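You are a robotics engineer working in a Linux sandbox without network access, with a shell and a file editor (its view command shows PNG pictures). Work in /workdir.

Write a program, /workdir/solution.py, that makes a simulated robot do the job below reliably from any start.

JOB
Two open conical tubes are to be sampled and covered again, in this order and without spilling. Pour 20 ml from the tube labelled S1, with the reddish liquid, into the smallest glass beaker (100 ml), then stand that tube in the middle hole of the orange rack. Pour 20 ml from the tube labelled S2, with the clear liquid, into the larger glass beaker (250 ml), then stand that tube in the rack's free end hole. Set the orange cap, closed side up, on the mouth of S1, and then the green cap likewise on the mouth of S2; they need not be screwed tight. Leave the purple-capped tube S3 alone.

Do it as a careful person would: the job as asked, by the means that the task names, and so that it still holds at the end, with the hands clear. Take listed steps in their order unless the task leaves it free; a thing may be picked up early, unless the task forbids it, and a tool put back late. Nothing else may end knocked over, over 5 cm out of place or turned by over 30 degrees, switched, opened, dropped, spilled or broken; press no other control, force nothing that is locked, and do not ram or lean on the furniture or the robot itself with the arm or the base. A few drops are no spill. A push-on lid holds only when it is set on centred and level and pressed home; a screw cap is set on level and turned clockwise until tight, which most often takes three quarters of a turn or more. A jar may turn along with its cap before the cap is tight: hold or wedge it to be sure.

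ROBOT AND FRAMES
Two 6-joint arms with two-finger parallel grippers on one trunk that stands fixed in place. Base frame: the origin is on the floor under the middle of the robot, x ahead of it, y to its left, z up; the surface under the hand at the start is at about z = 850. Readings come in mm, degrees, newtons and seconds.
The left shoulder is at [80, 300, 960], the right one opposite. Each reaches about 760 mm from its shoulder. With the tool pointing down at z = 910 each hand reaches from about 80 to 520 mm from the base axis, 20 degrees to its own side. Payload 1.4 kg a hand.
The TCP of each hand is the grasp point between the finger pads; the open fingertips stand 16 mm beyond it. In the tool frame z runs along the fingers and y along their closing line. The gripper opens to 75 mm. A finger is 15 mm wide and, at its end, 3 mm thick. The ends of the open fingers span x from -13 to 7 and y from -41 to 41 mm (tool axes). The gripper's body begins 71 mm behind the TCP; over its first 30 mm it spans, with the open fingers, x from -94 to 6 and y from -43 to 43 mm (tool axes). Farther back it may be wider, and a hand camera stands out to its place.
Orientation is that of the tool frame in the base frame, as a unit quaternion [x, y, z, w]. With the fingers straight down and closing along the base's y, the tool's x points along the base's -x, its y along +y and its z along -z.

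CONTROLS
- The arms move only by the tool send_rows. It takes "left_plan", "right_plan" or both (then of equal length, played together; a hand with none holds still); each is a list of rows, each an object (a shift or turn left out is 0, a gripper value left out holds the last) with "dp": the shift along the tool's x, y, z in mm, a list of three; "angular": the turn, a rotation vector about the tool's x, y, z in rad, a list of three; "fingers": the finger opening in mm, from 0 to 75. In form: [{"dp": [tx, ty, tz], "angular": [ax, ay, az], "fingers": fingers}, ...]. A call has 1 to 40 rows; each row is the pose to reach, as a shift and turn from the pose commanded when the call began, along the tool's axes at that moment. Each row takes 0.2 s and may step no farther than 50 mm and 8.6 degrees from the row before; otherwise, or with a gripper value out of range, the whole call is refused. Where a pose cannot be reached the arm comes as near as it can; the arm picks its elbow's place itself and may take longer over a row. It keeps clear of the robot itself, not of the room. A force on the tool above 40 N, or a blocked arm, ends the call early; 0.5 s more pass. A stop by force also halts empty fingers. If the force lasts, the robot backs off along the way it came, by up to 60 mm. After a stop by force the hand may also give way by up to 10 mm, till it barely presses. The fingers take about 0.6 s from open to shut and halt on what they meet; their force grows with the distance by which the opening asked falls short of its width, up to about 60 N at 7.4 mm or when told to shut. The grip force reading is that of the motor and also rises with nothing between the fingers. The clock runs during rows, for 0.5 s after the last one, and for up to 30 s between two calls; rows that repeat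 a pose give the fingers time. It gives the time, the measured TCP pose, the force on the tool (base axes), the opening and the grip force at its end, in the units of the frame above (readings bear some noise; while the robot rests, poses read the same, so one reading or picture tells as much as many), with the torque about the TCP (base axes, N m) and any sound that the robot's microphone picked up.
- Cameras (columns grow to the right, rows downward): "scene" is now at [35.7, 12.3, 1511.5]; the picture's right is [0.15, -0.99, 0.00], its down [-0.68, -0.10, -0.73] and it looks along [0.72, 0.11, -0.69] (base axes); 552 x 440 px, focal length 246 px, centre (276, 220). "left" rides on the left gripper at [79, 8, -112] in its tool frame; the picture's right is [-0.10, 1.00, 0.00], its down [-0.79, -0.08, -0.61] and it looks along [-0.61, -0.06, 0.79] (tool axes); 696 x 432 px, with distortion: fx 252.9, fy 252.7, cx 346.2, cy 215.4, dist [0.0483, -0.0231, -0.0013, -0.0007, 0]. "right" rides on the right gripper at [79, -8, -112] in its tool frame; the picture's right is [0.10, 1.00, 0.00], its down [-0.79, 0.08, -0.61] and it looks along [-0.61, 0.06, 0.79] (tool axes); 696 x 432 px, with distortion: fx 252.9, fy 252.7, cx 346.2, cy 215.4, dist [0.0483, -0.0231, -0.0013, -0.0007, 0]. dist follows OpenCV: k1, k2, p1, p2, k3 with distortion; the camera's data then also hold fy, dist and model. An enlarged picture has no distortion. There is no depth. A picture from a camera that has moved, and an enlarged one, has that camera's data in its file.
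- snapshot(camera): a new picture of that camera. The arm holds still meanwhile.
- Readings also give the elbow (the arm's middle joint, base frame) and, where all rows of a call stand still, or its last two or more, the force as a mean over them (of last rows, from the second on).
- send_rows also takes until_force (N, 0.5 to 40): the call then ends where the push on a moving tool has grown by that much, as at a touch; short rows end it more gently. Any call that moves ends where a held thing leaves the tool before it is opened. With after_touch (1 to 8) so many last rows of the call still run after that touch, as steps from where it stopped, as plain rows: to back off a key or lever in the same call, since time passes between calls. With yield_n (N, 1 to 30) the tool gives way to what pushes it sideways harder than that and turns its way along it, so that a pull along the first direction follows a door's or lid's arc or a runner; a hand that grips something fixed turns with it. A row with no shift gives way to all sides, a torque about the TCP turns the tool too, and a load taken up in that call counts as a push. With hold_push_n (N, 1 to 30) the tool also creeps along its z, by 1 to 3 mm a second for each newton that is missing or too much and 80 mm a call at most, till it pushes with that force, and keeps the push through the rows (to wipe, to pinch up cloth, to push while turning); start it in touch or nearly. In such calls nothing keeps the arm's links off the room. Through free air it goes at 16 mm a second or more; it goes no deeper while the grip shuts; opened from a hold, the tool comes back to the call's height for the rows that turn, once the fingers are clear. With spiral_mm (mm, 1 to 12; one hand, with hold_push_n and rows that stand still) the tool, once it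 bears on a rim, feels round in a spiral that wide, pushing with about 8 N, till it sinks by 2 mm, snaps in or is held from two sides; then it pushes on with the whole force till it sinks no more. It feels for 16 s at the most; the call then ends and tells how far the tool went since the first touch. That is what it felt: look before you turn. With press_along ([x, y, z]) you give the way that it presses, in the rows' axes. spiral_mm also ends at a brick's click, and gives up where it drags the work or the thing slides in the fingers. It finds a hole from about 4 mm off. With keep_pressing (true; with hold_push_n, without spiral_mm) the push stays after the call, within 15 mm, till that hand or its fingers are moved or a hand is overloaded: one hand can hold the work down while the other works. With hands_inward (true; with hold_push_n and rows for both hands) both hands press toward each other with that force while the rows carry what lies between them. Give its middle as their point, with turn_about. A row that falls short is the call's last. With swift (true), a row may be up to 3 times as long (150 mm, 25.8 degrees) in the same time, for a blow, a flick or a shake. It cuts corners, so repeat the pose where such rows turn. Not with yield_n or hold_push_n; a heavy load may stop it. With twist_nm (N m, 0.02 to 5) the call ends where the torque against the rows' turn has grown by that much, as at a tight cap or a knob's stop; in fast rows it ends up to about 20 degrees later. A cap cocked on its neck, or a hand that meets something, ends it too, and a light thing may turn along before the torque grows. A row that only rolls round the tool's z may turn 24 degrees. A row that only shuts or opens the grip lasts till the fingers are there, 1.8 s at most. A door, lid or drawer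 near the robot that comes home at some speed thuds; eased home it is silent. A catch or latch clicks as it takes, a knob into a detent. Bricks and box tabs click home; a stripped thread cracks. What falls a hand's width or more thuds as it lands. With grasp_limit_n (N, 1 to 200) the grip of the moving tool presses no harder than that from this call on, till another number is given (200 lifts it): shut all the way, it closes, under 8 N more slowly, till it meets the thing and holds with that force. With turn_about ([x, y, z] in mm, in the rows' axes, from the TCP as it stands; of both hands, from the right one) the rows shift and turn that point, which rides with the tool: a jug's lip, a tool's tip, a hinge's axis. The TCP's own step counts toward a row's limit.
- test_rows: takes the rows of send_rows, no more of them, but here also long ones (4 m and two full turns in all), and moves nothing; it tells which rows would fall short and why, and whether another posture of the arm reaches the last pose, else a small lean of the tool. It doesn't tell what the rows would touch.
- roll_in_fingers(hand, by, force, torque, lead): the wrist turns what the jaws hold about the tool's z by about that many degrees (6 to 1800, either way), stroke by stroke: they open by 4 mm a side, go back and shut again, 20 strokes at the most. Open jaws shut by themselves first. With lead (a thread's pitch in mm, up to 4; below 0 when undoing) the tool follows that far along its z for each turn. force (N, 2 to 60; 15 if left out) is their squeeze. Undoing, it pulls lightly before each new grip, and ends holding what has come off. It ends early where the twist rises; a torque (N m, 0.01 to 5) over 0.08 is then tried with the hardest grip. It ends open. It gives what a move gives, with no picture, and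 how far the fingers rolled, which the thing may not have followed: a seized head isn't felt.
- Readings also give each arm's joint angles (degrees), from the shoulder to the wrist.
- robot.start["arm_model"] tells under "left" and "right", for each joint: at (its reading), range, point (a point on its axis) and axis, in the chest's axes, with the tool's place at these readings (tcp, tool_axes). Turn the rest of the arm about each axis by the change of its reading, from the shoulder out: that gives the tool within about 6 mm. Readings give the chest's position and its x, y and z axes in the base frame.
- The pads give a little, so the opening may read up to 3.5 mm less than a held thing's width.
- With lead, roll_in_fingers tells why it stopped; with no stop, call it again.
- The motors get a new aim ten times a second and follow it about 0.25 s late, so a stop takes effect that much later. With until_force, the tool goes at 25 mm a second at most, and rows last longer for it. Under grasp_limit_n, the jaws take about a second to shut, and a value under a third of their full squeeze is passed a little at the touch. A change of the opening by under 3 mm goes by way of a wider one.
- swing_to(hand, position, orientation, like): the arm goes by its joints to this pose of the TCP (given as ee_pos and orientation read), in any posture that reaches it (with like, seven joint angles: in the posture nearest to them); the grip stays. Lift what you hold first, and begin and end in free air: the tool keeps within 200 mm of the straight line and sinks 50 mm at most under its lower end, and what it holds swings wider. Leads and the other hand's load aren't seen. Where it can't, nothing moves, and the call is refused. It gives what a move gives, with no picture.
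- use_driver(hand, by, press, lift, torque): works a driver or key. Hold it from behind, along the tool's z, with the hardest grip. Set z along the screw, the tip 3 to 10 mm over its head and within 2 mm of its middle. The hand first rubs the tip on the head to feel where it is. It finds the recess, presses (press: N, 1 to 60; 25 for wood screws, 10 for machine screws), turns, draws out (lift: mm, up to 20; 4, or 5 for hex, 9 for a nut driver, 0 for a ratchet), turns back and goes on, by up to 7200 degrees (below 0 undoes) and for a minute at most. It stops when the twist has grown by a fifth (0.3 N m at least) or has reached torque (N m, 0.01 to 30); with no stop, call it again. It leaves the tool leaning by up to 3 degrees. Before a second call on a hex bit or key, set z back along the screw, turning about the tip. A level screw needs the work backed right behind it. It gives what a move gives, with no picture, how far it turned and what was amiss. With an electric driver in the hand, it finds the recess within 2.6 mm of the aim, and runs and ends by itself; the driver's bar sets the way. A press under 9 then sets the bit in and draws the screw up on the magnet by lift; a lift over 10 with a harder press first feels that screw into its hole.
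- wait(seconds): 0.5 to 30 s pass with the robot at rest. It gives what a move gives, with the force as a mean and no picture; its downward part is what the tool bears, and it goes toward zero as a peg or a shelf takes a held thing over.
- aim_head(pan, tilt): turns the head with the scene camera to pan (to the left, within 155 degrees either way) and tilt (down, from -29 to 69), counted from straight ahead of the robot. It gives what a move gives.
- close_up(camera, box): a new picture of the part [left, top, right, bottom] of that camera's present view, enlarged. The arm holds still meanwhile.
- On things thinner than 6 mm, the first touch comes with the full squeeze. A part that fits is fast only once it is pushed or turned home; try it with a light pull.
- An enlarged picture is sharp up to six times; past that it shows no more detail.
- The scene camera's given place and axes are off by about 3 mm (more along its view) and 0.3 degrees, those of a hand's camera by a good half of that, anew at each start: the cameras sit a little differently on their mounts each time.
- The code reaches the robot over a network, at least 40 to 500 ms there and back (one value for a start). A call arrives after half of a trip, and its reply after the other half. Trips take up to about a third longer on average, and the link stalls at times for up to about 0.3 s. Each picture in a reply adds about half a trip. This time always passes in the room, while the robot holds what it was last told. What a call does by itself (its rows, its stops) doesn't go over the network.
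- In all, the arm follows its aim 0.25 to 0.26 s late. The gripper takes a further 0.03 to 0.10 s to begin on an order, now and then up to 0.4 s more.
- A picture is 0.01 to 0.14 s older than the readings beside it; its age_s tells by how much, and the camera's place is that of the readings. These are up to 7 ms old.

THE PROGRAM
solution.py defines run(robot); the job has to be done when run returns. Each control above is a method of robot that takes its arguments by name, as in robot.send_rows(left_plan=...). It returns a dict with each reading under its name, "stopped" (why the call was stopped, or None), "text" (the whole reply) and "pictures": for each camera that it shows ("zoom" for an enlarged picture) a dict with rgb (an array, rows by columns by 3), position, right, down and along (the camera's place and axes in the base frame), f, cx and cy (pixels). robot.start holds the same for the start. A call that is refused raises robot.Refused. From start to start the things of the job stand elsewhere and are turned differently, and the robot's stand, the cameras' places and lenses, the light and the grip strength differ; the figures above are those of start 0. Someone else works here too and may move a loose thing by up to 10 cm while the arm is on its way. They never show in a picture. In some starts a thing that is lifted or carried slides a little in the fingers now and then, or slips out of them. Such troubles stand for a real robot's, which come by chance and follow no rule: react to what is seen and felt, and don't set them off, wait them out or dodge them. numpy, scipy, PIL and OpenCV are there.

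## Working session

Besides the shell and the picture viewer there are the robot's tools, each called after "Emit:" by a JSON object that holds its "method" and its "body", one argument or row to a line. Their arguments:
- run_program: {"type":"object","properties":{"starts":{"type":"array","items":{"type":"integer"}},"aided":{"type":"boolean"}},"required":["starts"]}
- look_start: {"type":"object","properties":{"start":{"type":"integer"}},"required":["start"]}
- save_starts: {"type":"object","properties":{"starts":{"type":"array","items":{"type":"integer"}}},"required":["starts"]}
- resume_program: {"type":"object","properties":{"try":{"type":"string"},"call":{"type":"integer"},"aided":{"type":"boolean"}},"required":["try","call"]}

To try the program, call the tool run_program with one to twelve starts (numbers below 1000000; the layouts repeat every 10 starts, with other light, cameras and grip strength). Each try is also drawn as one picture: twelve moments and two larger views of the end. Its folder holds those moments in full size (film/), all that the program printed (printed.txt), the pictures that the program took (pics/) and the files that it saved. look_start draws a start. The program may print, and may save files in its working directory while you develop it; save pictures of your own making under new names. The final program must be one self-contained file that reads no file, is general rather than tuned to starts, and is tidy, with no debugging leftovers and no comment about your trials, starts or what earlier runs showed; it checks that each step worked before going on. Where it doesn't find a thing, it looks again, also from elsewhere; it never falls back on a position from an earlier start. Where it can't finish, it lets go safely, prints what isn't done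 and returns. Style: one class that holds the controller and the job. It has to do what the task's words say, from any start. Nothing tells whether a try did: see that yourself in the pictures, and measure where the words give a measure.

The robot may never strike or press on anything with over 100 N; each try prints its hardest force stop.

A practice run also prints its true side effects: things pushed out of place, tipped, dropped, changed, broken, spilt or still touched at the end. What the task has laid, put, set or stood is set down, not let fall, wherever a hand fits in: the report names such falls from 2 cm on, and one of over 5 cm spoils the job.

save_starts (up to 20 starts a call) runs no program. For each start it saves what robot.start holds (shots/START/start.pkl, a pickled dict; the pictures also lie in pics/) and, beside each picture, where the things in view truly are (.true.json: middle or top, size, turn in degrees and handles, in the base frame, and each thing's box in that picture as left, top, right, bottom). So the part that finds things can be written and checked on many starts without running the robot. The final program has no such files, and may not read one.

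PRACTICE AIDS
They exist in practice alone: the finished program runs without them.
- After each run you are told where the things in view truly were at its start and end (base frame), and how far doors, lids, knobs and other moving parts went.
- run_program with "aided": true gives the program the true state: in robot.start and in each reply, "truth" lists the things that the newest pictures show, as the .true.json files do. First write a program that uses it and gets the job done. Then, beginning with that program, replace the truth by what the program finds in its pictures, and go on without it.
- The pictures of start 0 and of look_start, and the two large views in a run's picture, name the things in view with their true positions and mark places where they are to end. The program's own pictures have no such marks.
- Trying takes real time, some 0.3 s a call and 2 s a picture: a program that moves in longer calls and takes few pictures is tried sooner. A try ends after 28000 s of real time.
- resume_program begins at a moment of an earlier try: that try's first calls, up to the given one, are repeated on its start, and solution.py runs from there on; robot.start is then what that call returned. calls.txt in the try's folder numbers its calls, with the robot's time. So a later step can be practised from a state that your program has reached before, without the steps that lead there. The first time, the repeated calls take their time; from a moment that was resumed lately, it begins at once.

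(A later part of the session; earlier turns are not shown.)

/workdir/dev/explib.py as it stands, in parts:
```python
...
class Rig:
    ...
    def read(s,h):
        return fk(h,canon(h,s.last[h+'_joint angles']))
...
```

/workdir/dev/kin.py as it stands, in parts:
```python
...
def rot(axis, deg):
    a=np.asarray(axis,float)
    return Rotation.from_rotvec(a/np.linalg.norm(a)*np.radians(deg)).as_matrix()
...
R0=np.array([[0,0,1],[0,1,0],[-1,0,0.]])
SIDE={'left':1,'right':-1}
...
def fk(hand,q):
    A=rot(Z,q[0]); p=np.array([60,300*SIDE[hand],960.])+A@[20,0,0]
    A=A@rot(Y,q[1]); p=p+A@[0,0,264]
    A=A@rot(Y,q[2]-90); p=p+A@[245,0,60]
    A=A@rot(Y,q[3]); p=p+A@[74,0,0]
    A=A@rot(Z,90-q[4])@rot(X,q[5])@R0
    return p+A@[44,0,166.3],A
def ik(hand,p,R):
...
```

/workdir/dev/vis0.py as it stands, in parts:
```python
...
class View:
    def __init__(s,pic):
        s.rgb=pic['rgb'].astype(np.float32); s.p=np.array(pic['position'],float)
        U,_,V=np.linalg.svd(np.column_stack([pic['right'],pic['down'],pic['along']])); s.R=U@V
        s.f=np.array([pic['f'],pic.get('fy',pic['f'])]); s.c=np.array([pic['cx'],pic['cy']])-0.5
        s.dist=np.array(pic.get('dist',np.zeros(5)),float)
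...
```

View /workdir/tmp/m.png

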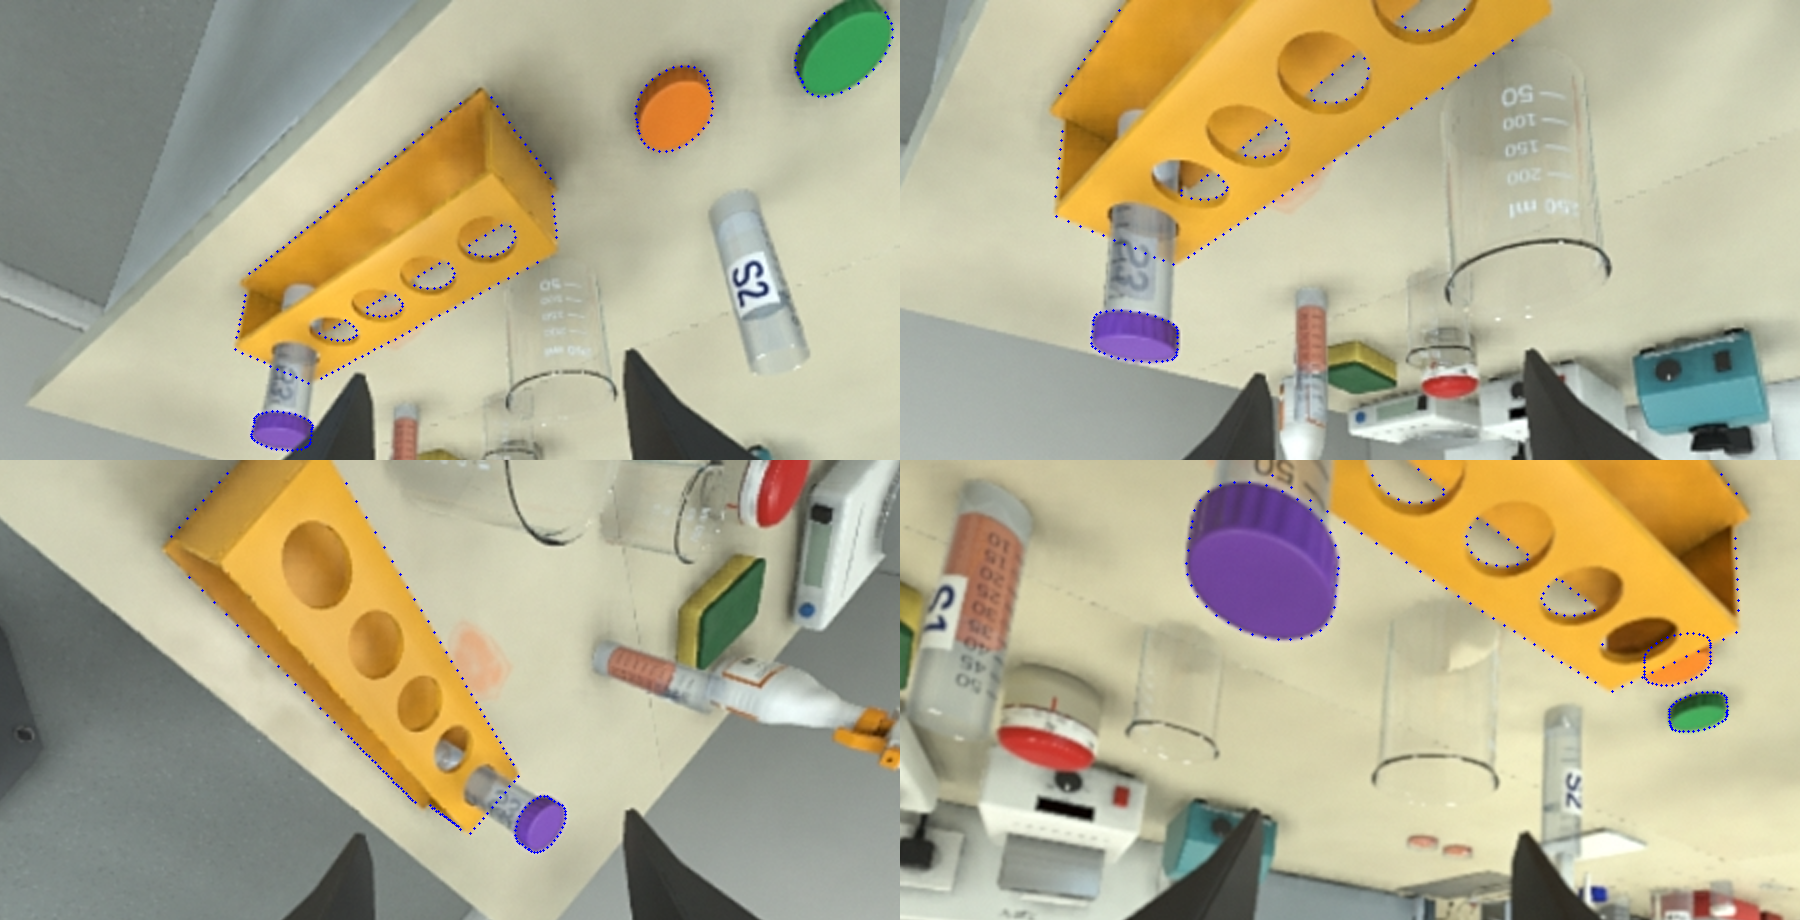

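```bash
cd /workdir; cat > tmp/e.py <<'E'
exec(open('dev/kin.py').read())
import pickle
from scipy.optimize import least_squares
np.set_printoptions(precision=2,suppress=True,linewidth=170)
res=pickle.load(open('tmp/poses.pkl','rb'))
def frames(hand,q):
    A=rot(Z,q[0]); p=np.array([60,300*SIDE[hand],960.]); out=[(p,Z)]; p=p+A@[20,0,0]
    out.append((p,A@Y)); A=A@rot(Y,q[1]); p=p+A@[0,0,264]
    out.append((p,A@Y)); A=A@rot(Y,q[2]-90); p=p+A@[245,0,60]
    out.append((p,A@Y)); A=A@rot(Y,q[3]); p=p+A@[74,0,0]
    out.append((p,-A@Z)); A=A@rot(Z,90-q[4]); out.append((p,A@X)); A=A@rot(X,q[5])@R0
    return out,p+A@[44,0,166.3],A
def torque(hand,q):
    F,p,A=frames(hand,q)
    ms=[((F[1][0]+F[2][0])/2,1.5,1),((F[2][0]+F[3][0])/2,1.0,2),((F[3][0]+F[4][0])/2,.45,3),(F[4][0],.4,4),(p+A@[-40,0,-90],.7,5)]
    return np.array([sum(np.cross(c-F[j][0],[0,0,-9.81*m])@F[j][1] for c,m,k in ms if k>=j)/1000 for j in range(6)])
for r in res: r['tau']=torque(r['h'],r['q']); r['lag']=r['q']-ik(r['h'],*r['cmd']); r['L']=np.linalg.cholesky(np.linalg.inv(r['C']*.2**2+np.diag([.2**2]*3+[.001**2]*3)))
def resid(r,x,k,mode):
    dq=x[:6]+k[:6]*r['tau']+k[6:12]*r['lag']
    p,A=fk(r['h'],r['q']+dq); p0,A0=fk(r['h'],r['q'])
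    c=A0.T@(r['cam0']-r['pr'])
    A2=A@Rotation.from_rotvec(np.radians(x[9:12])).as_matrix()
    cam=p+(r['pr']-p0)+A@(c+x[6:9])+x[12:15]
    e=np.r_[cam-r['cam'],Rotation.from_matrix(A2@r['Rt'].T).as_rotvec()]
    return e, cam-A2@c-r['pt']
for st in (0,1,7):
  for h in SIDE:
    D=[r for r in res if r['st']==st and r['h']==h and r['med']<.2]
    def f(y):
        return np.r_[np.concatenate([r['L'].T@resid(r,y[:15],y[15:],0)[0] for r in D]),y[:6]/3,y[6:9]/1.5,y[9:12]/.2,y[12:15]/3,y[15:21]/1,y[21:27]/.5]
    s=least_squares(f,np.zeros(27),loss='soft_l1')
    E=np.array([np.r_[resid(r,s.x[:15],s.x[15:],0)[1],np.degrees(resid(r,s.x[:15],s.x[15:],0)[0][3:])] for r in D])
    print(st,h,len(D),'off',s.x[:6],'cam',s.x[6:12],'base',s.x[12:15],'\n    k',s.x[15:21],'lag',s.x[21:],'rms',E.std(0))
print(np.array([r['tau'] for r in res[:17]]).T)
E
time python3 tmp/e.py
```

```text
0 left 17 off [-0.2  -0.96  0.88  2.56 -0.96 -4.43] cam [ 0.06 -1.52  1.2  -0.19 -0.07  0.03] base [16.32  1.27 -0.58] 
    k [-0.    0.05  0.07  0.35 -0.11  0.25] lag [0.4  0.05 0.02 0.02 0.25 0.11] rms [0.61 0.7  0.45 0.09 0.09 0.1 ]
0 right 17 off [-0.29 -0.57 -0.58  2.25 -1.17 -1.08] cam [ 0.28  0.29 -0.83  0.13 -0.05 -0.02] base [ 7.82 -0.36 -3.83] 
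    k [-0.    0.06  0.05  0.27  0.2   0.39] lag [0.43 0.08 0.03 0.05 0.18 0.01] rms [0.44 0.36 0.33 0.08 0.12 0.09]
1 left 17 off [ 0.67 -0.84  0.99 -4.98  1.42 -0.82] cam [-0.73  0.29  2.58 -0.06 -0.15 -0.02] base [-19.68  -1.47   1.86] 
    k [ 0.    0.06 -0.07  0.61 -0.3   0.79] lag [ 0.31 -0.01  0.02  0.01  0.36  0.11] rms [0.5  0.52 0.56 0.1  0.13 0.18]
1 right 17 off [ 0.37 -0.43  0.23 -0.77  1.19 -1.81] cam [ 0.17 -0.39  1.22 -0.04 -0.03  0.01] base [-1.55  3.05  0.95] 
    k [-0.    0.05 -0.    0.28  0.18  0.27] lag [0.44 0.07 0.02 0.02 0.17 0.09] rms [0.46 0.4  0.29 0.06 0.09 0.08]
7 left 17 off [ 0.22 -0.62  1.2   0.74  0.7   1.9 ] cam [-0.83  0.08  2.87 -0.25  0.01  0.  ] base [ 4.65 -2.02 -1.29] 
    k [-0.    0.04 -0.14  0.61  0.26  0.21] lag [ 0.5   0.06 -0.01 -0.02  0.23  0.07] rms [0.47 0.58 0.49 0.07 0.1  0.11]
7 right 17 off [ 0.64 -0.56  0.28 -2.27  2.13 -4.41] cam [-4.02 -0.19  2.33 -0.06 -0.08 -0.  ] base [-9.75  5.24 -0.54] 
    k [ 0.    0.05 -0.04  0.31 -0.07  0.01] lag [ 0.49  0.1   0.03  0.06  0.22 -0.04] rms [0.5  0.39 0.25 0.07 0.12 0.06]
[[ 0.    0.    0.    0.    0.    0.    0.    0.    0.    0.    0.    0.    0.    0.    0.    0.    0.  ]
 [ 6.79 10.    7.93  7.98  8.36  8.36  9.61  8.12  5.61  4.76  5.79  5.9   6.57  3.85  3.82  5.43  3.97]
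 [ 5.65  4.98  5.69  5.69  5.54  5.54  5.55  6.07  6.09  6.26  6.07  6.06  5.98  5.79  5.64  5.29  5.69]
 [ 0.72  0.42  0.71  0.71  0.63  0.63  0.73  1.02  1.02  1.19  1.04  1.03  1.04  0.72  0.73  0.36  0.71]
 [ 0.   -0.    0.03 -0.03  0.11 -0.12 -0.    0.    0.    0.    0.05 -0.05 -0.   -0.   -0.   -0.    0.  ]
 [ 0.    0.   -0.01  0.01  0.   -0.    0.   -0.    0.   -0.   -0.02  0.02  0.    0.    0.    0.   -0.  ]]
real	0m17.056s
user	0m16.506s
sys	0m0.141s
```

```bash
cd /workdir
cat > tmp/e2.py <<'E'
exec(open('tmp/e.py').read().split('for st in (0,1,7)')[0])
keys=[(st,h) for st in (0,1,7) for h in SIDE]
D={k:[r for r in res if (r['st'],r['h'])==k and r['med']<.2] for k in keys}
def f(y):
    k=y[-12:]
    o=[k[:6]/.5,k[6:]/.5]
    for i,key in enumerate(keys):
        x=y[15*i:15*i+15]
        o+=[r['L'].T@resid(r,x,k,0)[0] for r in D[key]]+[x[:6]/[1,1,1,3,3,3],x[6:9]/1.5,x[9:12]/.2,x[12:15]/15]
    return np.concatenate(o)
s=least_squares(f,np.zeros(15*6+12),loss='soft_l1',max_nfev=12,x_scale='jac')
k=s.x[-12:]; print(k)
for i,key in enumerate(keys):
    x=s.x[15*i:15*i+15]
    E=np.array([np.r_[resid(r,x,k,0)[1],np.degrees(resid(r,x,k,0)[0][3:])] for r in D[key]])
    q=np.array([0,26.7,93.3,59.7,90,0]); e0=fk(key[1],q+x[:6]+k[:6]*torque(key[1],q))[0]+x[12:15]-fk(key[1],q)[0]
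    print(key,x[:6],x[6:12],x[12:],'e0',e0,'rms',E.std(0))
E
time python3 tmp/e2.py
```

```text
[-0.    0.01  0.    0.1  -0.8  -0.07  0.39  0.06  0.01 -0.02  0.17 -0.05]
(0, 'left') [ 0.92  1.09  0.65  1.02 -0.83 -2.25] [-1.07 -2.37 -0.98  0.29  0.57 -1.8 ] [2.48 1.55 3.5 ] e0 [-7.06  7.51 -4.41] rms [1.25 1.64 2.04 0.36 0.25 0.19]
(0, 'right') [-0.16  0.25  0.17  0.68 -0.67 -0.72] [-0.47 -1.27 -0.59 -0.31  0.57 -0.26] [ 2.29 -2.88  0.67] e0 [-2.04 -2.44 -1.38] rms [0.81 0.66 0.99 0.29 0.25 0.18]
(1, 'left') [-0.04 -1.09 -0.59 -1.96  0.6  -0.75] [ 0.73 -0.54 -0.38  0.43 -1.17 -0.68] [-10.03  -4.68  -6.84] e0 [ 2.56 -7.23 -0.41] rms [1.34 1.2  1.9  0.29 0.33 0.35]
(1, 'right') [ 0.33 -0.02 -0.09 -0.38  0.64 -0.9 ] [-0.2  -0.91  0.32  0.45 -0.15 -0.91] [-0.35  1.76 -0.2 ] e0 [ 1.57  1.17 -0.69] rms [0.59 0.39 0.37 0.18 0.21 0.12]
(7, 'left') [-0.01  0.2   0.2   0.43  0.38  1.3 ] [-1.36  1.77  0.53 -0.03  0.28  0.4 ] [ 2.29 -0.02 -1.46] e0 [-1.07 -0.17 -3.56] rms [0.56 0.72 0.73 0.2  0.15 0.14]
(7, 'right') [ 0.59 -0.27 -0.49 -1.1   1.21 -1.47] [-2.86 -1.77  1.51  0.8  -0.52 -2.94] [-3.56  3.32 -1.83] e0 [3.9  2.23 0.1 ] rms [1.11 1.24 1.06 0.34 0.33 0.2 ]
real	0m23.537s
user	0m24.540s
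sys	0m0.123s
```

```bash
cd /workdir; cat > tmp/e2.py <<'E'
exec(open('tmp/e.py').read().split('for st in (0,1,7)')[0])
keys=[(st,h) for st in (0,1,7) for h in SIDE]
D={k:[r for r in res if (r['st'],r['h'])==k and r['med']<.2] for k in keys}
def fk_(key,z):
    x,k=z[:15],z[15:]
    return np.concatenate([r['L'].T@resid(r,x,k,0)[0] for r in D[key]]+[x[:6]/[1,1,1,3,3,3],x[6:9]/1.5,x[9:12]/.2,x[12:15]/15])
y=np.zeros(102)
for it in range(6):
    H=np.zeros((102,102)); g=np.zeros(102); H[90:,90:]+=np.eye(12)*4; g[90:]+=4*y[90:]
    for i,key in enumerate(keys):
        idx=np.r_[15*i:15*i+15,90:102]; z=y[idx]; r=fk_(key,z); J=np.column_stack([(fk_(key,z+1e-4*e)-r)/1e-4 for e in np.eye(27)])
        w=1/np.sqrt(1+r*r/4) if it>1 else np.ones(len(r)); w[-15:]=1
        H[np.ix_(idx,idx)]+=J.T@(J*w[:,None]); g[idx]+=J.T@(w*r)
    y-=np.linalg.solve(H,g)
k=y[-12:]; print(k, np.sqrt(np.diag(np.linalg.inv(H)))[-12:])
for i,key in enumerate(keys):
    x=y[15*i:15*i+15]
    E=np.array([np.r_[resid(r,x,k,0)[1],np.degrees(resid(r,x,k,0)[0][3:])] for r in D[key]])
    q=np.array([0,26.7,93.3,59.7,90,0]); e0=fk(key[1],q+x[:6]+k[:6]*torque(key[1],q))[0]+x[12:15]-fk(key[1],q)[0]
    print(key,x[:6],x[6:12],x[12:],'e0',e0,'rms',E.std(0))
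E
time python3 tmp/e2.py
```

```text
[ 0.    0.05 -0.01  0.38 -0.07  0.62  0.42  0.06  0.02  0.02  0.25  0.06] [0.5  0.   0.03 0.04 0.16 0.46 0.02 0.01 0.01 0.01 0.03 0.02]
(0, 'left') [-0.21 -1.02  1.37  2.52 -0.96 -4.45] [ 0.04 -1.54  0.95 -0.2  -0.08  0.03] [16.55  1.18 -0.77] e0 [-0.29 -0.61  0.06] rms [0.62 0.68 0.46 0.08 0.09 0.11]
(0, 'right') [-0.28 -0.48 -0.35  2.23 -1.14 -1.08] [ 0.37  0.28 -0.88  0.12 -0.07 -0.02] [ 7.8  -0.33 -4.05] e0 [ 0.63  0.54 -0.64] rms [0.42 0.38 0.34 0.08 0.11 0.1 ]
(1, 'left') [ 0.61 -0.6   0.47 -4.84  1.41 -0.87] [-0.94  0.07  2.25 -0.05 -0.15 -0.01] [-20.01  -0.59   1.66] e0 [-1.63 -1.56 -1.68] rms [0.6  0.58 0.56 0.1  0.15 0.18]
(1, 'right') [ 0.37 -0.47  0.29 -0.85  1.19 -1.81] [ 0.19 -0.36  1.58 -0.03 -0.02  0.01] [-1.63  3.02  1.29] e0 [0.69 0.38 0.05] rms [0.47 0.4  0.3  0.05 0.09 0.08]
(7, 'left') [ 0.19 -0.72  0.48  0.92  0.68  1.88] [-0.94  0.06  2.67 -0.24  0.03  0.  ] [ 4.86 -1.99 -1.65] e0 [-0.98 -1.41 -0.9 ] rms [0.46 0.58 0.48 0.08 0.09 0.11]
(7, 'right') [ 0.65 -0.55  0.13 -2.36  2.15 -4.4 ] [-3.83 -0.22  2.8  -0.08 -0.06 -0.  ] [-9.85  5.14  0.06] e0 [-0.03 -0.52 -0.92] rms [0.48 0.37 0.3  0.06 0.12 0.07]
real	0m3.713s
user	0m3.986s
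sys	0m0.019s
```

```bash
cd /workdir; cat > dev/p1_geom.py <<'E'
from types import SimpleNamespace

import cv2
import numpy as np
from scipy.ndimage import gaussian_filter1d, map_coordinates
from scipy.spatial.transform import Rotation

X, Y, Z = np.eye(3)
BENCH = 850.0
SIDE = {"left": 1, "right": -1}

# The arm. Joint angles are in degrees and counted for both arms as for the right one.
JOINT_MIN = np.array([-140, -88, 2, -88, 2, -118.0])
JOINT_MAX = np.array([140, 118, 175, 88, 178, 118.0])
UPPER_ARM, FOREARM, WRIST = 264.0, np.array([245.0, 0, 60]), 74.0
TCP_FROM_WRIST = np.array([44.0, 0, 166.3])
TOOL_AHEAD = np.array([[0, 0, 1], [0, 1, 0], [-1, 0, 0.0]])
FRICTION = np.array([0.25, 0.6, 0.55, 0.35, 0.3, 0.3])
BACKLASH = np.array([0.42, 0.06, 0.02, 0.02, 0.25, 0.06])


# ---------------------------------------------------------------- poses (4 x 4 matrices)

def unit(v):
    return v / (np.linalg.norm(v, axis=-1, keepdims=True) + 1e-12)


def turn(axis, degrees):
    """Rotation matrices about one axis."""
    vectors = np.radians(np.asarray(degrees, float))[..., None] * unit(np.asarray(axis, float))
    return Rotation.from_rotvec(vectors.reshape(-1, 3)).as_matrix().reshape(vectors.shape + (3,))


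def pose(position=(0, 0, 0), rotation=np.eye(3)):
    position, rotation = np.asarray(position, float), np.asarray(rotation, float)
    result = np.zeros(np.broadcast_shapes(position.shape[:-1], rotation.shape[:-2]) + (4, 4))
    result[..., :3, :3], result[..., :3, 3], result[..., 3, 3] = rotation, position, 1
    return result


def place(frame):
    return frame[..., :3, 3]


def inverse(frame):
    return np.linalg.inv(frame)


def carry(frame, points):
    """Points given in a frame, in the axes that the frame is given in."""
    return np.asarray(points, float) @ np.swapaxes(frame[..., :3, :3], -1, -2) + (
        place(frame) if frame.ndim == 2 else place(frame)[..., None, :])


def shifted(frame, shift):
    return pose(shift) @ frame


def from_step(step):
    """The pose for a shift in mm and a rotation vector in degrees."""
    return pose(step[:3], Rotation.from_rotvec(np.radians(step[3:])).as_matrix())


def to_step(frame):
    return np.r_[place(frame), np.degrees(Rotation.from_matrix(frame[:3, :3]).as_rotvec())]


def heading(yaw, pitch, roll=0.0):
    """Tool orientation with the fingers turned left by yaw and down by pitch."""
    return turn(Z, yaw) @ turn(Y, pitch) @ turn(X, roll) @ TOOL_AHEAD


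def between(start, end, mm, degrees):
    """Poses on the straight way from start to end, eased at both ends, in steps no longer than given."""
    shift = place(end) - place(start)
    spin = to_step(inverse(start) @ end)[3:]
    steps = max(np.linalg.norm(shift) / mm, np.linalg.norm(spin) / degrees)
    count = int(np.ceil(steps)) + (2 if steps > 1.5 else 0)
    speed = np.minimum(1, np.minimum(np.arange(count) + 0.5, np.arange(count)[::-1] + 0.5) / 2) if count else np.ones(1)
    share = (np.cumsum(speed) / speed.sum())[:, None]
    return pose(place(start) + share * shift,
                start[:3, :3] @ Rotation.from_rotvec(np.radians(share * spin)).as_matrix())


# ---------------------------------------------------------------- kinematics

def arm_base(hand):
    return np.array([60.0, 300.0 * SIDE[hand], 960.0])


def tool_pose(hand, q):
    q = np.asarray(q, float)
    axes = turn(Z, q[..., 0])
    point = arm_base(hand) + 20 * axes[..., 0]
    axes = axes @ turn(Y, q[..., 1])
    point = point + UPPER_ARM * axes[..., 2]
    axes = axes @ turn(Y, q[..., 2] - 90)
    point = point + axes @ FOREARM
    axes = axes @ turn(Y, q[..., 3])
    point = point + WRIST * axes[..., 0]
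    axes = axes @ turn(Z, 90 - q[..., 4]) @ turn(X, q[..., 5]) @ TOOL_AHEAD
    return pose(point + axes @ TCP_FROM_WRIST, axes)


def joint_angles(hand, tool):
    """The elbow-up joint angles for tool poses; not a number where they are too far away."""
    wrist = place(tool) - tool[..., :3, :3] @ TCP_FROM_WRIST - arm_base(hand)
    pan = np.arctan2(wrist[..., 1], wrist[..., 0])
    axes = turn(Z, -np.degrees(pan)) @ tool[..., :3, :3] @ TOOL_AHEAD.T
    yaw = np.arcsin(np.clip(axes[..., 1, 0], -1, 1))
    pitch = np.arctan2(-axes[..., 2, 0], axes[..., 0, 0])
    roll = np.arctan2(-axes[..., 1, 2], axes[..., 1, 1])
    out = np.hypot(wrist[..., 0], wrist[..., 1]) - 20 - WRIST * np.cos(pitch)
    up = wrist[..., 2] + WRIST * np.sin(pitch)
    forearm = np.linalg.norm(FOREARM)
    cosine = (out ** 2 + up ** 2 - UPPER_ARM ** 2 - forearm ** 2) / (2 * UPPER_ARM * forearm)
    bend = np.arccos(np.where(np.abs(cosine) < 1, cosine, np.nan))
    shoulder = np.arctan2(out, up) - np.arctan2(forearm * np.sin(bend), UPPER_ARM + forearm * np.cos(bend))
    elbow = bend + np.arctan2(FOREARM[2], FOREARM[0])
    return np.degrees(np.stack([pan, shoulder, elbow, pitch - shoulder - elbow + np.pi / 2, np.pi / 2 - yaw, roll], -1))


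def joint_room(q):
    """Degrees left to the nearest joint limit or to the stretched elbow."""
    room = np.minimum(q - JOINT_MIN, JOINT_MAX - q).min(-1)
    return np.nan_to_num(np.minimum(room, (q[..., 2] - 26) / 2), nan=-90)


def sag(q):
    """How far the joints give under the arm's weight, beyond what their motors read."""
    upper, fore, wrist = np.radians([q[..., 1], q[..., 1] + q[..., 2] - 90, q[..., 1] + q[..., 2] + q[..., 3] - 90])
    give = np.zeros(q.shape)
    give[..., 1] = 0.43 * np.sin(upper) + 0.24 * np.cos(fore)
    give[..., 3] = 0.55 * np.cos(wrist)
    return give
E
cat > dev/p2_vision.py <<'E'


# ---------------------------------------------------------------- pictures

def make_view(picture):
    """A picture with its camera: frame has the picture's right, down and along as its axes."""
    left, _, right = np.linalg.svd(np.column_stack([picture["right"], picture["down"], picture["along"]]))
    return SimpleNamespace(
        rgb=picture["rgb"].astype(np.float32), frame=pose(picture["position"], left @ right),
        focal=np.array([picture["f"], picture.get("fy", picture["f"])]),
        centre=np.array([picture["cx"], picture["cy"]]) - 0.5,
        distortion=np.array(picture.get("dist", np.zeros(5)), float))


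def project(view, points):
    local = (np.asarray(points, float) - place(view.frame)) @ view.frame[:3, :3]
    depth = np.maximum(local[..., 2], 1e-3)
    x, y = np.clip(local[..., 0] / depth, -1.8, 1.8), np.clip(local[..., 1] / depth, -1.3, 1.3)
    if view.distortion.any():
        k1, k2, p1, p2, k3 = view.distortion
        r2 = x * x + y * y
        gain = 1 + r2 * (k1 + r2 * (k2 + r2 * k3))
        x, y = x * gain + 2 * p1 * x * y + p2 * (r2 + 2 * x * x), y * gain + p1 * (r2 + 2 * y * y) + 2 * p2 * x * y
    return np.stack([x, y], -1) * view.focal + view.centre


def rays(view, pixels):
    flat = (np.asarray(pixels, float) - view.centre) / view.focal
    if view.distortion.any():
        flat = cv2.undistortPoints(flat.reshape(-1, 1, 2), np.eye(3), view.distortion).reshape(flat.shape)
    return unit(np.concatenate([flat, np.ones(flat.shape[:-1] + (1,))], -1) @ view.frame[:3, :3].T)


def at_height(view, pixels, height):
    """Where the sight lines of pixels meet a level plane."""
    lines = rays(view, pixels)
    return place(view.frame) + lines * ((height - place(view.frame)[2]) / lines[..., 2:])


def in_view(view, pixels, margin=3):
    return ((pixels > margin) & (pixels < np.array(view.rgb.shape[1::-1]) - 1 - margin)).all(-1)


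def sample(image, pixels):
    grid = np.ascontiguousarray(pixels.reshape(-1, pixels.shape[-2], 2), np.float32)
    values = cv2.remap(image, grid, None, cv2.INTER_LINEAR, borderMode=cv2.BORDER_REPLICATE)
    return values.reshape(pixels.shape[:-1] + image.shape[2:])


def bench_colour(view):
    hsv = cv2.cvtColor(view.rgb / 255, cv2.COLOR_RGB2HSV)
    beige = (hsv[..., 0] > 20) & (hsv[..., 0] < 110) & (hsv[..., 1] > 0.08) & (hsv[..., 1] < 0.45) & (hsv[..., 2] > 0.45)
    return np.median(view.rgb[beige], 0)


# Mixes of red, green and blue, each relative to the bench's colour, that are zero on the bench.
TINTS = {"orange": (1, 0, -1), "green": (-1.2, 1.5, -0.3), "purple": (0, -1, 1)}


# ---------------------------------------------------------------- shapes

RACK_HOLES = np.array([-84.0, -42, 0, 42, 84])
RACK_TOP, RACK_FLOOR, HOLE_RADIUS = 54.3, 3.8, 15.5
RACK_BOARDS = [((-36, -110, 0), (36, 110, RACK_FLOOR)), ((-30, -110, 0), (30, -106, RACK_TOP)),
               ((-30, 106, 0), (30, 110, RACK_TOP)), ((-30, -110, RACK_TOP - 4.2), (30, 110, RACK_TOP))]
CAP_RADIUS, CAP_HEIGHT = 17.4, 11.6


def ring(radius, height, count, middle=(0, 0)):
    angles = np.arange(count) * 2 * np.pi / count
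    out = np.column_stack([np.cos(angles), np.sin(angles), np.zeros(count)])
    return radius * out + [*middle, height], np.cross(Z, out)


def line(start, end, spacing):
    start, end = np.array(start, float), np.array(end, float)
    count = max(1, int(np.linalg.norm(end - start) / spacing))
    return start + (end - start) * ((np.arange(count) + 0.5) / count)[:, None], np.tile(unit(end - start), (count, 1))


def joined(curves):
    return tuple(np.concatenate(part) for part in zip(*curves))


def side_lines(eye, radius, low, high, spacing):
    """The two lines along which a cylinder about z turns away from the eye."""
    toward, spread = np.arctan2(eye[1], eye[0]), np.arccos(min(1, radius / np.hypot(eye[0], eye[1])))
    feet = [radius * np.array([np.cos(angle), np.sin(angle), 0]) for angle in (toward - spread, toward + spread)]
    return [line(foot + low * Z, foot + high * Z, spacing) for foot in feet]


def box_span(eye, lines, low, high):
    with np.errstate(divide="ignore", invalid="ignore"):
        a, b = (np.array(low) - eye) / lines, (np.array(high) - eye) / lines
    return np.minimum(a, b).max(-1), np.maximum(a, b).min(-1)


def hits_cylinder(eye, lines, radius, height):
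    a, b = (lines[..., :2] ** 2).sum(-1) + 1e-12, lines[..., :2] @ eye[:2]
    square = b * b - a * (eye[:2] @ eye[:2] - radius ** 2)
    root = np.sqrt(np.maximum(square, 0))
    with np.errstate(divide="ignore", invalid="ignore"):
        foot, top = -eye[2] / lines[..., 2], (height - eye[2]) / lines[..., 2]
    enter = np.maximum((-b - root) / a, np.minimum(foot, top))
    return (square > 0) & (enter > 0) & (enter < np.minimum((-b + root) / a, np.maximum(foot, top)))


def hits_rack(eye, lines):
    spans = [box_span(eye, lines, low, high) for low, high in RACK_BOARDS]
    hit = [(enter < leave) & (enter > 0) for enter, leave in spans]
    ends = [eye + lines * np.where(hit[-1], along, 0)[..., None] for along in spans[-1]]
    for hole in RACK_HOLES:
        hit[-1] &= ~np.all([np.hypot(end[..., 0], end[..., 1] - hole) < HOLE_RADIUS for end in ends], 0)
    return np.any(hit, 0)


def rack_edges(_eye):
    curves = [ring(HOLE_RADIUS, z, 24, (0, hole)) for hole in RACK_HOLES for z in (RACK_BOARDS[-1][0][2], RACK_TOP)]
    for s in (-1, 1):
        curves += [line((s * x, -108, z), (s * x, 108, z), 5)
                   for x, z in ((36, 0), (36, RACK_FLOOR), (30, RACK_BOARDS[-1][0][2]), (30, RACK_TOP))]
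        curves += [line((s * 30, y, 6), (s * 30, y, 48), 4) for y in (-110, -106, 106, 110)]
        curves += [line((-x, s * 110, z), (x, s * 110, z), 4) for x, z in ((34, 0), (28, RACK_TOP))]
    return joined(curves)


def cap_edges(eye):
    return joined([ring(CAP_RADIUS, 0, 48), ring(CAP_RADIUS - 0.3, CAP_HEIGHT, 48)]
                  + side_lines(eye, CAP_RADIUS, 1, CAP_HEIGHT - 1, 2))


def tint_edge(tint):
    """Scores, along profiles that run outward, where a colour gives way to a pale background."""
    def score(profiles):
        colour = profiles @ np.array(TINTS[tint], np.float32)
        slope = -gaussian_filter1d(colour, 1.5, axis=1, order=1)
        beyond = np.minimum(np.arange(colour.shape[1]) + 6, colour.shape[1] - 1)
        return np.where((colour[:, beyond] < 0.25) & (profiles[:, beyond, 1] > 0.42), slope / 0.025, 0)
    return score


RACK = SimpleNamespace(edges=rack_edges, hits=hits_rack, score=tint_edge("orange"))
CAPS = {tint: SimpleNamespace(edges=cap_edges, score=tint_edge(tint),
                              hits=lambda eye, lines: hits_cylinder(eye, lines, CAP_RADIUS - 0.15, CAP_HEIGHT))
        for tint in TINTS}


# ---------------------------------------------------------------- fitting shapes to pictures

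def outline(view, shape, frame, hidden=None):
    """The shape's edge points that lie on its outline in a view, their pixels and outward normals there."""
    eye = carry(inverse(frame), place(view.frame))
    points, tangents = shape.edges(eye)
    pixels = project(view, carry(frame, points))
    along = unit(project(view, carry(frame, points + 0.2 * tangents)) - pixels)
    normals = along[:, ::-1] * [1, -1]
    gap = view.focal[0] / np.linalg.norm(eye - points, axis=1, keepdims=True)
    hit = [shape.hits(eye, rays(view, pixels + mm * gap * normals) @ frame[:3, :3]) for mm in (-1.8, -0.35, 0.35, 1.8)]
    keep = (hit[0] == hit[1]) & (hit[2] == hit[3]) & (hit[1] != hit[2]) & in_view(view, pixels)
    keep &= (carry(frame, points) - place(view.frame)) @ view.frame[:3, 2] > 20
    if hidden is not None:
        keep &= ~hidden(rays(view, pixels))
    return points[keep], pixels[keep], (normals * np.where(hit[1], 1, -1)[:, None])[keep]


def find_edges(view, score, pixels, normals, reach):
    """For each outline point the offset of the best edge along its normal, and whether there is one."""
    offsets = np.arange(-reach - 4, reach + 4.01, 0.5)
    response = score(sample(view.rgb, pixels[:, None] + normals[:, None] * offsets[:, None]) / view.bench)
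    best = 8 + response[:, 8:-8].argmax(1)
    before, peak, after = (response[np.arange(len(best)), best + k] for k in (-1, 0, 1))
    fine = np.clip(0.5 * (before - after) / np.minimum(before - 2 * peak + after, -1e-6), -1, 1)
    return offsets[best] + 0.5 * fine, (peak > 1) & (before <= peak) & (after <= peak)


def fit_shape(view, shape, guess, spread, reach, hidden=None):
    """Moves a shape from its guessed pose until its outline lies on the picture's edges.

    spread is the guess's uncertainty in the shape's own axes (mm, degrees), reach the first search
    width in pixels. The result tells the pose, the weight of the evidence for it, and how many of
    the outline's points, and what share of them, were found in place.
    """
    frame, prior = guess, np.diag(1 / np.array(spread, float) ** 2)
    result = SimpleNamespace(frame=guess, weight=np.zeros((6, 6)), count=0, share=0.0)
    for width in np.geomspace(reach, 2, 6).round():
        points, pixels, normals = outline(view, shape, frame, hidden)
        if len(points) < 8:
            break
        offsets, found = find_edges(view, shape.score, pixels, normals, width)
        points, normals, targets = points[found], normals[found], (pixels + normals * offsets[:, None])[found]
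        for _ in range(3):
            def misses(step):
                return ((project(view, carry(frame @ from_step(step), points)) - targets) * normals).sum(1)
            miss = misses(np.zeros(6))
            slopes = np.column_stack([(misses(0.01 * axis) - miss) / 0.01 for axis in np.eye(6)])
            weighted = slopes.T / (1 + (4 * miss / width) ** 2) / (0.3 * width) ** 2
            step = np.linalg.solve(weighted @ slopes + prior, -weighted @ miss - prior @ to_step(inverse(guess) @ frame))
            frame = frame @ from_step(step)
        count = int((np.abs(miss) < 1).sum())
        result = SimpleNamespace(frame=frame, weight=weighted @ slopes, count=count, share=count / len(found))
    return result


def swivel_onto(view, shape, frame, degrees):
    """The shape's pose after the swivel about the camera that best lays it on its colour in the picture."""
    points, _, normals = outline(view, shape, frame)
    mask = cv2.GaussianBlur(((view.rgb / view.bench) @ TINTS["orange"] > 0.4).astype(np.float32), (0, 0), 2.5)
    steps = np.arange(-degrees, degrees + 0.1, 0.8)
    turns = np.stack(np.meshgrid(steps, steps, steps[::4]), -1).reshape(-1, 3)
    frames = view.frame @ pose(rotation=Rotation.from_rotvec(np.radians(turns)).as_matrix()) @ inverse(view.frame) @ frame
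    pixels = project(view, carry(frames, points))
    return frames[(sample(mask, pixels - 3 * normals) - sample(mask, pixels + 3 * normals)).sum(1).argmax()]
E
cat > dev/p3_arm.py <<'E'


class Trouble(Exception):
    """A step that did not work out."""


class Job:
    def __init__(self, robot):
        self.robot, self.reading = robot, robot.start
        self.views = {name: make_view(picture) for name, picture in robot.start["pictures"].items()}
        self.arms = {hand: self.new_arm(hand) for hand in SIDE}
        self.rack = None

    # ------------------------------------------------------------ the arms' true poses

    def new_arm(self, hand):
        """What is known of an arm. errors: joint offsets, base shift, camera shift and camera turn."""
        q = self.joints(hand)
        read = pose(self.reading[hand + "_ee_pos"], Rotation.from_quat(self.reading[hand + "_orientation"]).as_matrix())
        return SimpleNamespace(
            start=q, aim=q, errors=np.zeros(15), sightings=[], lead=np.array([-FRICTION, FRICTION]),
            mount=inverse(read) @ self.views[hand].frame, load=None)

    def joints(self, hand):
        q = np.array(self.reading[hand + "_joint angles"], float)[[0, 1, 3, 4, 5, 6]]
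        return q * [-1, 1, 1, 1, -1, -1] + [0, 0, 0, 0, 180, 0] if hand == "left" else q

    def true_pose(self, hand, q, lag, errors):
        return shifted(tool_pose(hand, q + errors[:6] + sag(q) + BACKLASH * lag), errors[6:9])

    def tool(self, hand):
        arm, q = self.arms[hand], self.joints(hand)
        return self.true_pose(hand, q, np.clip(q - arm.aim, -1, 1), arm.errors)

    def joints_for(self, hand, tool):
        """The joint readings at which the tool truly has this pose."""
        errors = self.arms[hand].errors
        q = joint_angles(hand, shifted(tool, -errors[6:9])) - errors[:6]
        return q - sag(q)

    def mount(self, hand, errors=None):
        arm = self.arms[hand]
        errors = arm.errors if errors is None else errors
        return shifted(arm.mount, errors[9:12]) @ from_step(np.r_[0, 0, 0, errors[12:]])

    def learn_arm(self, hand):
        """Fits the arm's errors to all that its camera has seen of the rack."""
        arm = self.arms[hand]
        q, lag, seen, rack, root = (np.array(part) for part in zip(*arm.sightings))

        def misses(errors):
            gaps = inverse(self.true_pose(hand, q, lag, errors) @ self.mount(hand, errors) @ seen) @ rack
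            steps = np.hstack([place(gaps), np.degrees(Rotation.from_matrix(gaps[:, :3, :3]).as_rotvec())])
            at_start = place(self.true_pose(hand, arm.start, 0, errors) - tool_pose(hand, arm.start))
            return np.r_[np.einsum("nij,ni->nj", root, steps).ravel(), errors[:6] / [0.7, 0.7, 0.7, 3, 2, 3],
                         at_start / [6, 6, 3], errors[9:12] / 1.7, errors[12:] / 0.2]

        for _ in range(4):
            miss = misses(arm.errors)
            slopes = np.column_stack([(misses(arm.errors + 1e-3 * axis) - miss) / 1e-3 for axis in np.eye(15)])
            arm.errors = arm.errors - np.linalg.lstsq(slopes, miss, rcond=None)[0]

    def sight_rack(self, hand, view=None, hidden=None):
        """Finds the rack in the hand's camera and learns from it where the hand truly is."""
        arm = self.arms[hand]
        view = view or self.look(hand)
        guess = self.rack if len(arm.sightings) > 1 else swivel_onto(view, RACK, self.rack, 9 if not arm.sightings else 4)
        fit = fit_shape(view, RACK, guess, [15, 15, 15, 4, 4, 4], 10, hidden)
        self.note("rack", hand, view, RACK, fit)
        if fit.count < 50 or fit.share < 0.4:
            return None
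        lever = np.eye(6)
        lever[:3, 3:] = np.radians(np.cross(np.eye(3), carry(inverse(fit.frame), place(view.frame)))).T * -1
        noise = inverse(fit.weight + 1e-4 * np.eye(6)) + lever @ np.diag([0.5] * 3 + [0.1] * 3) ** 2 @ lever.T
        q = self.joints(hand)
        arm.sightings.append((q, np.clip(q - arm.aim, -1, 1), inverse(view.frame) @ fit.frame, self.rack,
                              np.linalg.cholesky(inverse(noise))))
        self.learn_arm(hand)
        return fit

    # ------------------------------------------------------------ moving

    def play(self, hand, aims, fingers=None, **options):
        """Sends the arm through these joint aims, one to a row."""
        arm = self.arms[hand]
        for first in range(0, len(aims), 40):
            part = np.array(aims[first:first + 40])
            steps = [to_step(step) for step in inverse(tool_pose(hand, arm.aim)) @ tool_pose(hand, part)]
            rows = [{"dp": step[:3].tolist(), "angular": np.radians(step[3:]).tolist()} for step in steps]
            if fingers is not None:
                rows[0]["fingers"] = float(fingers)
            self.reading = self.robot.send_rows(**{hand + "_plan": rows}, **options)
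            arm.aim = part[-1]
            if self.reading["stopped"] or np.abs(self.joints(hand) - arm.aim).max() > 6:
                print("STOP", self.reading["text"][:300], self.joints(hand) - arm.aim)
                arm.aim = self.joints(hand)
                raise Trouble(f"the {hand} arm was stopped: {self.reading['stopped']}")

    def follow(self, hand, poses, fingers=None, rest=1):
        """Moves the tool through true poses, with each joint's aim ahead by what its friction takes."""
        arm, now = self.arms[hand], self.joints(hand)
        path = self.joints_for(hand, np.asarray(poses))
        if joint_room(path).min() < 0:
            raise Trouble(f"a pose is out of the {hand} arm's reach")
        aims, mark, way = [], now.copy(), np.zeros(6)
        for q in path:
            moving = np.abs(q - mark) > 0.07
            way, mark = np.where(moving, np.sign(q - mark), way), np.where(moving, q, mark)
            lead = np.where(way > 0, arm.lead[1], arm.lead[0])
            aims.append(np.where(way == 0, arm.lead.mean(0) + now, q + lead * (1 + BACKLASH)))
        self.play(hand, aims + [aims[-1]] * rest, fingers)
        lead, moved = arm.aim - self.joints(hand), (self.joints(hand) - now) * way > 0.25
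        for joint in np.flatnonzero(moved):
            known = arm.lead[int(way[joint] > 0)]
            known[joint] += 0.5 * np.clip(lead[joint] - known[joint], -0.3, 0.3)

    def move(self, hand, target, mm=30, degrees=6, fingers=None):
        self.follow(hand, between(self.tool(hand), target, mm, degrees), fingers)

    def settle(self, hand, target, point=(0, 0, 0), mm=0.6, tries=5):
        """Nudges the tool until a point that rides with it is where the target pose has it."""
        for _ in range(tries):
            if np.linalg.norm(carry(self.tool(hand), point) - carry(target, point)) < mm:
                break
            self.follow(hand, [target], rest=2)

    def grip(self, hand, opening, **options):
        self.play(hand, [self.arms[hand].aim] * 3, opening, **options)
        return self.reading[hand + "_grip_width"]

    # ------------------------------------------------------------ looking

    def look(self, camera, around=None, margin=0.0):
        """A picture with the camera's true pose; enlarged to the points in around, if there are any."""
        wide = self.views[camera]
        if camera in SIDE:
            wide.frame = self.tool(camera) @ self.mount(camera)
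        if around is None:
            view = self.views[camera] = make_view(self.robot.snapshot(camera=camera)["pictures"][camera])
            view.bench = bench_colour(view)
        else:
            size = np.array(wide.rgb.shape[1::-1])
            pixels = project(wide, around)
            half = size * np.clip((np.ptp(pixels, axis=0) / size).max() * (1 + margin), 1 / 6, 0.95) / 2
            middle = np.clip((pixels.min(0) + pixels.max(0)) / 2, half, size - half)
            box = np.r_[middle - half, middle + half].round().astype(int).tolist()
            picture = self.robot.close_up(camera=camera, box=box)["pictures"]["zoom"]
            view = make_view(picture)
            view.bench = wide.bench
            view.given = view.frame
        if camera in SIDE:
            view.frame = wide.frame
        return view
E
cat > dev/dbg.py <<'E'

import pickle
np.set_printoptions(precision=2,suppress=True,linewidth=170)
LOG=[]
def keep(job,tag,view=None,**kw):
    d=dict(tag=tag,**kw)
    if view is not None:
        v=SimpleNamespace(**vars(view)); v.rgb=view.rgb.astype(np.uint8); d['view']=v
    d['tool']={h:job.tool(h) for h in SIDE}; d['time']=job.reading['time']; d['truth']=job.robot.truth
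    d['q']={h:job.joints(h) for h in SIDE}; d['width']={h:job.reading[h+'_grip_width'] for h in SIDE}
    LOG.append(d)
def dump(): pickle.dump(LOG,open('log.pkl','wb'))
class Spy:
    def __init__(s,r): s.r=r; s.start=r.start; s.truth=r.start.get('truth'); s.Refused=r.Refused; s.n=0
    def __getattr__(s,k):
        f=getattr(s.r,k)
        def g(**kw):
            o=f(**kw); s.truth=o.get('truth',s.truth); s.n+=1; return o
        return g
E
cat > dev/e4.py <<'E'
def note(self,what,hand,view,shape,fit):
    print(what,hand,fit.count,round(fit.share,2),to_step(inverse(self.rack)@fit.frame))
Job.note=note
def near(T,name,p):
    c=[t for t in T if t['name']==name]
    return min(c,key=lambda t:np.linalg.norm(np.array(t['centre'])-p))
def calib(j,h):
    s=SIDE[h]; c=place(j.rack)
    for off,dy,pi,ro in (((-110,s*130,190),0,62,0),((-70,s*60,190),-s*25,66,-s*35),((-90,s*110,210),s*15,45,-s*60*0),((-40,s*100,230),0,45,-s*70)):
        P=c+off; yaw=np.degrees(np.arctan2(P[1]-300*s,P[0]-60))+dy
        j.move(h,pose(P,heading(yaw,pi,ro))); j.sight_rack(h); keep(j,'calib',j.views[h])
    print(j.arms[h].errors)
def park(j,h): j.move(h,pose([330,360*SIDE[h],1060],heading(10*SIDE[h],50)))
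def run(robot):
    robot=Spy(robot); j=Job(robot); T=robot.start['truth']
    try:
        robot.aim_head(pan=0,tilt=48)
        c=np.array(near(T,'tube rack',0)['centre']); c[2]=850; j.rack=pose(c)
        for h in SIDE:
            j.move(h,shifted(j.tool(h),[0,0,70])); park(j,h)
        j.look('scene')
        h='right'; calib(j,h)
        for R in (heading(0,40),heading(60,40),heading(40,10,90),heading(40,10,0)):
            t=pose([560,-130,1110],R); j.move(h,t); j.settle(h,t); print('settle',to_step(inverse(t)@j.tool(h)),j.arms[h].lead.ravel())
            keep(j,'hull',j.look('scene',carry(j.tool(h),[[x,y,z] for x in(-100,100) for y in (-70,70) for z in (-170,20)])))
        tube=np.array(near(T,'sample tube',[550,-250,900])['centre']); bk=np.array([t for t in T if t['name']=='beaker' and t['size'][0]<60][0]['centre'])
        yaw=np.degrees(np.arctan2(tube[1]+300,tube[0]-60))
        G=pose([tube[0],tube[1],930],heading(yaw,45))
        j.move(h,shifted(G,[0,0,110])); j.move(h,shifted(G,[0,0,50])); keep(j,'pre',j.look(h))
        j.move(h,G,12); j.settle(h,G); print('grasp',to_step(inverse(G)@j.tool(h)))
        body=np.array([[x,y,z] for x in(-16,16) for y in(-16,16) for z in (0,113)])
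        hold=inverse(j.tool(h))@pose([tube[0],tube[1],850],turn(Z,yaw))
        keep(j,'at',j.look(h),hold=hold)
        print('width',j.grip(h,0,grasp_limit_n=25),j.grip(h,None),j.reading[h+'_grasp_force'],near(robot.truth,'sample tube',tube))
        def pics(tag,scene=True):
            keep(j,tag,j.look(h,carry(j.tool(h)@hold,body),.1),hold=hold)
            if scene: keep(j,tag+' scene',j.look('scene',np.vstack([carry(j.tool(h)@hold,body),bk+[0,0,-40]]),.2),hold=hold)
            t=near(robot.truth,'sample tube',carry(j.tool(h)@hold,[0,0,56.5]))
            print(tag,j.reading['time'],'model',carry(j.tool(h)@hold,[0,0,56.5]),np.degrees(np.arccos((j.tool(h)@hold)[2,2])).round(1),'true',t['centre'],t['tilt'],t['yaw'])
        pics('gripped')
        j.move(h,shifted(G,[0,0,60]),12); pics('lifted')
        yaw=np.degrees(np.arctan2(bk[1]+300,bk[0]-60)); side=1
        def at(tilt,up=0):
            R=turn(Z,yaw)@turn(X,-side*tilt)@turn(Z,-side*15*tilt/80)
            lip=turn(Z,side*15*tilt/80)@[0,side*14,113]
            return pose(np.array([bk[0],bk[1],921+25+up])-turn(Z,yaw)@[0,side*6,0]-R@lip,R)@inverse(hold)
        def tilt(a,b,step):
            n=int(np.ceil(abs(b-a)/step)); j.follow(h,[at(t,95*max(0,np.cos(np.radians(t))-.3)/.7+ 10*(t<60)*(60-t)/60) for t in np.linspace(a,b,n+1)[1:]])
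        j.move(h,at(0,105),20); pics('over')
        tilt(0,62,4); pics('62')
        for a,b in ((62,67),(67,70),(70,73)):
            tilt(a,b,.5); pics(f'{b}'); robot.wait(seconds=3); pics(f'{b}w',False)
        tilt(73,0,4); pics('up73')
        tilt(0,68,4); tilt(68,77,.5); robot.wait(seconds=5); pics('77'); tilt(77,0,4); pics('up77')
        tilt(0,73,4); tilt(73,80,.5); robot.wait(seconds=5); pics('80'); tilt(80,0,4); pics('up80')
        print('calls',robot.n)
    finally: dump()
E
cat dev/p1_geom.py dev/p2_vision.py dev/p3_arm.py dev/dbg.py dev/e4.py > solution.py; python3 -c "
exec(open('solution.py').read())
q=np.array([[10,20,80,50,70,30.],[-20,40,60,30,100,-50]]); print(joint_angles('left',tool_pose('left',q)))"
```

```text
[[ 10.  20.  80.  50.  70.  30.]
 [-20.  40.  60.  30. 100. -50.]]
```

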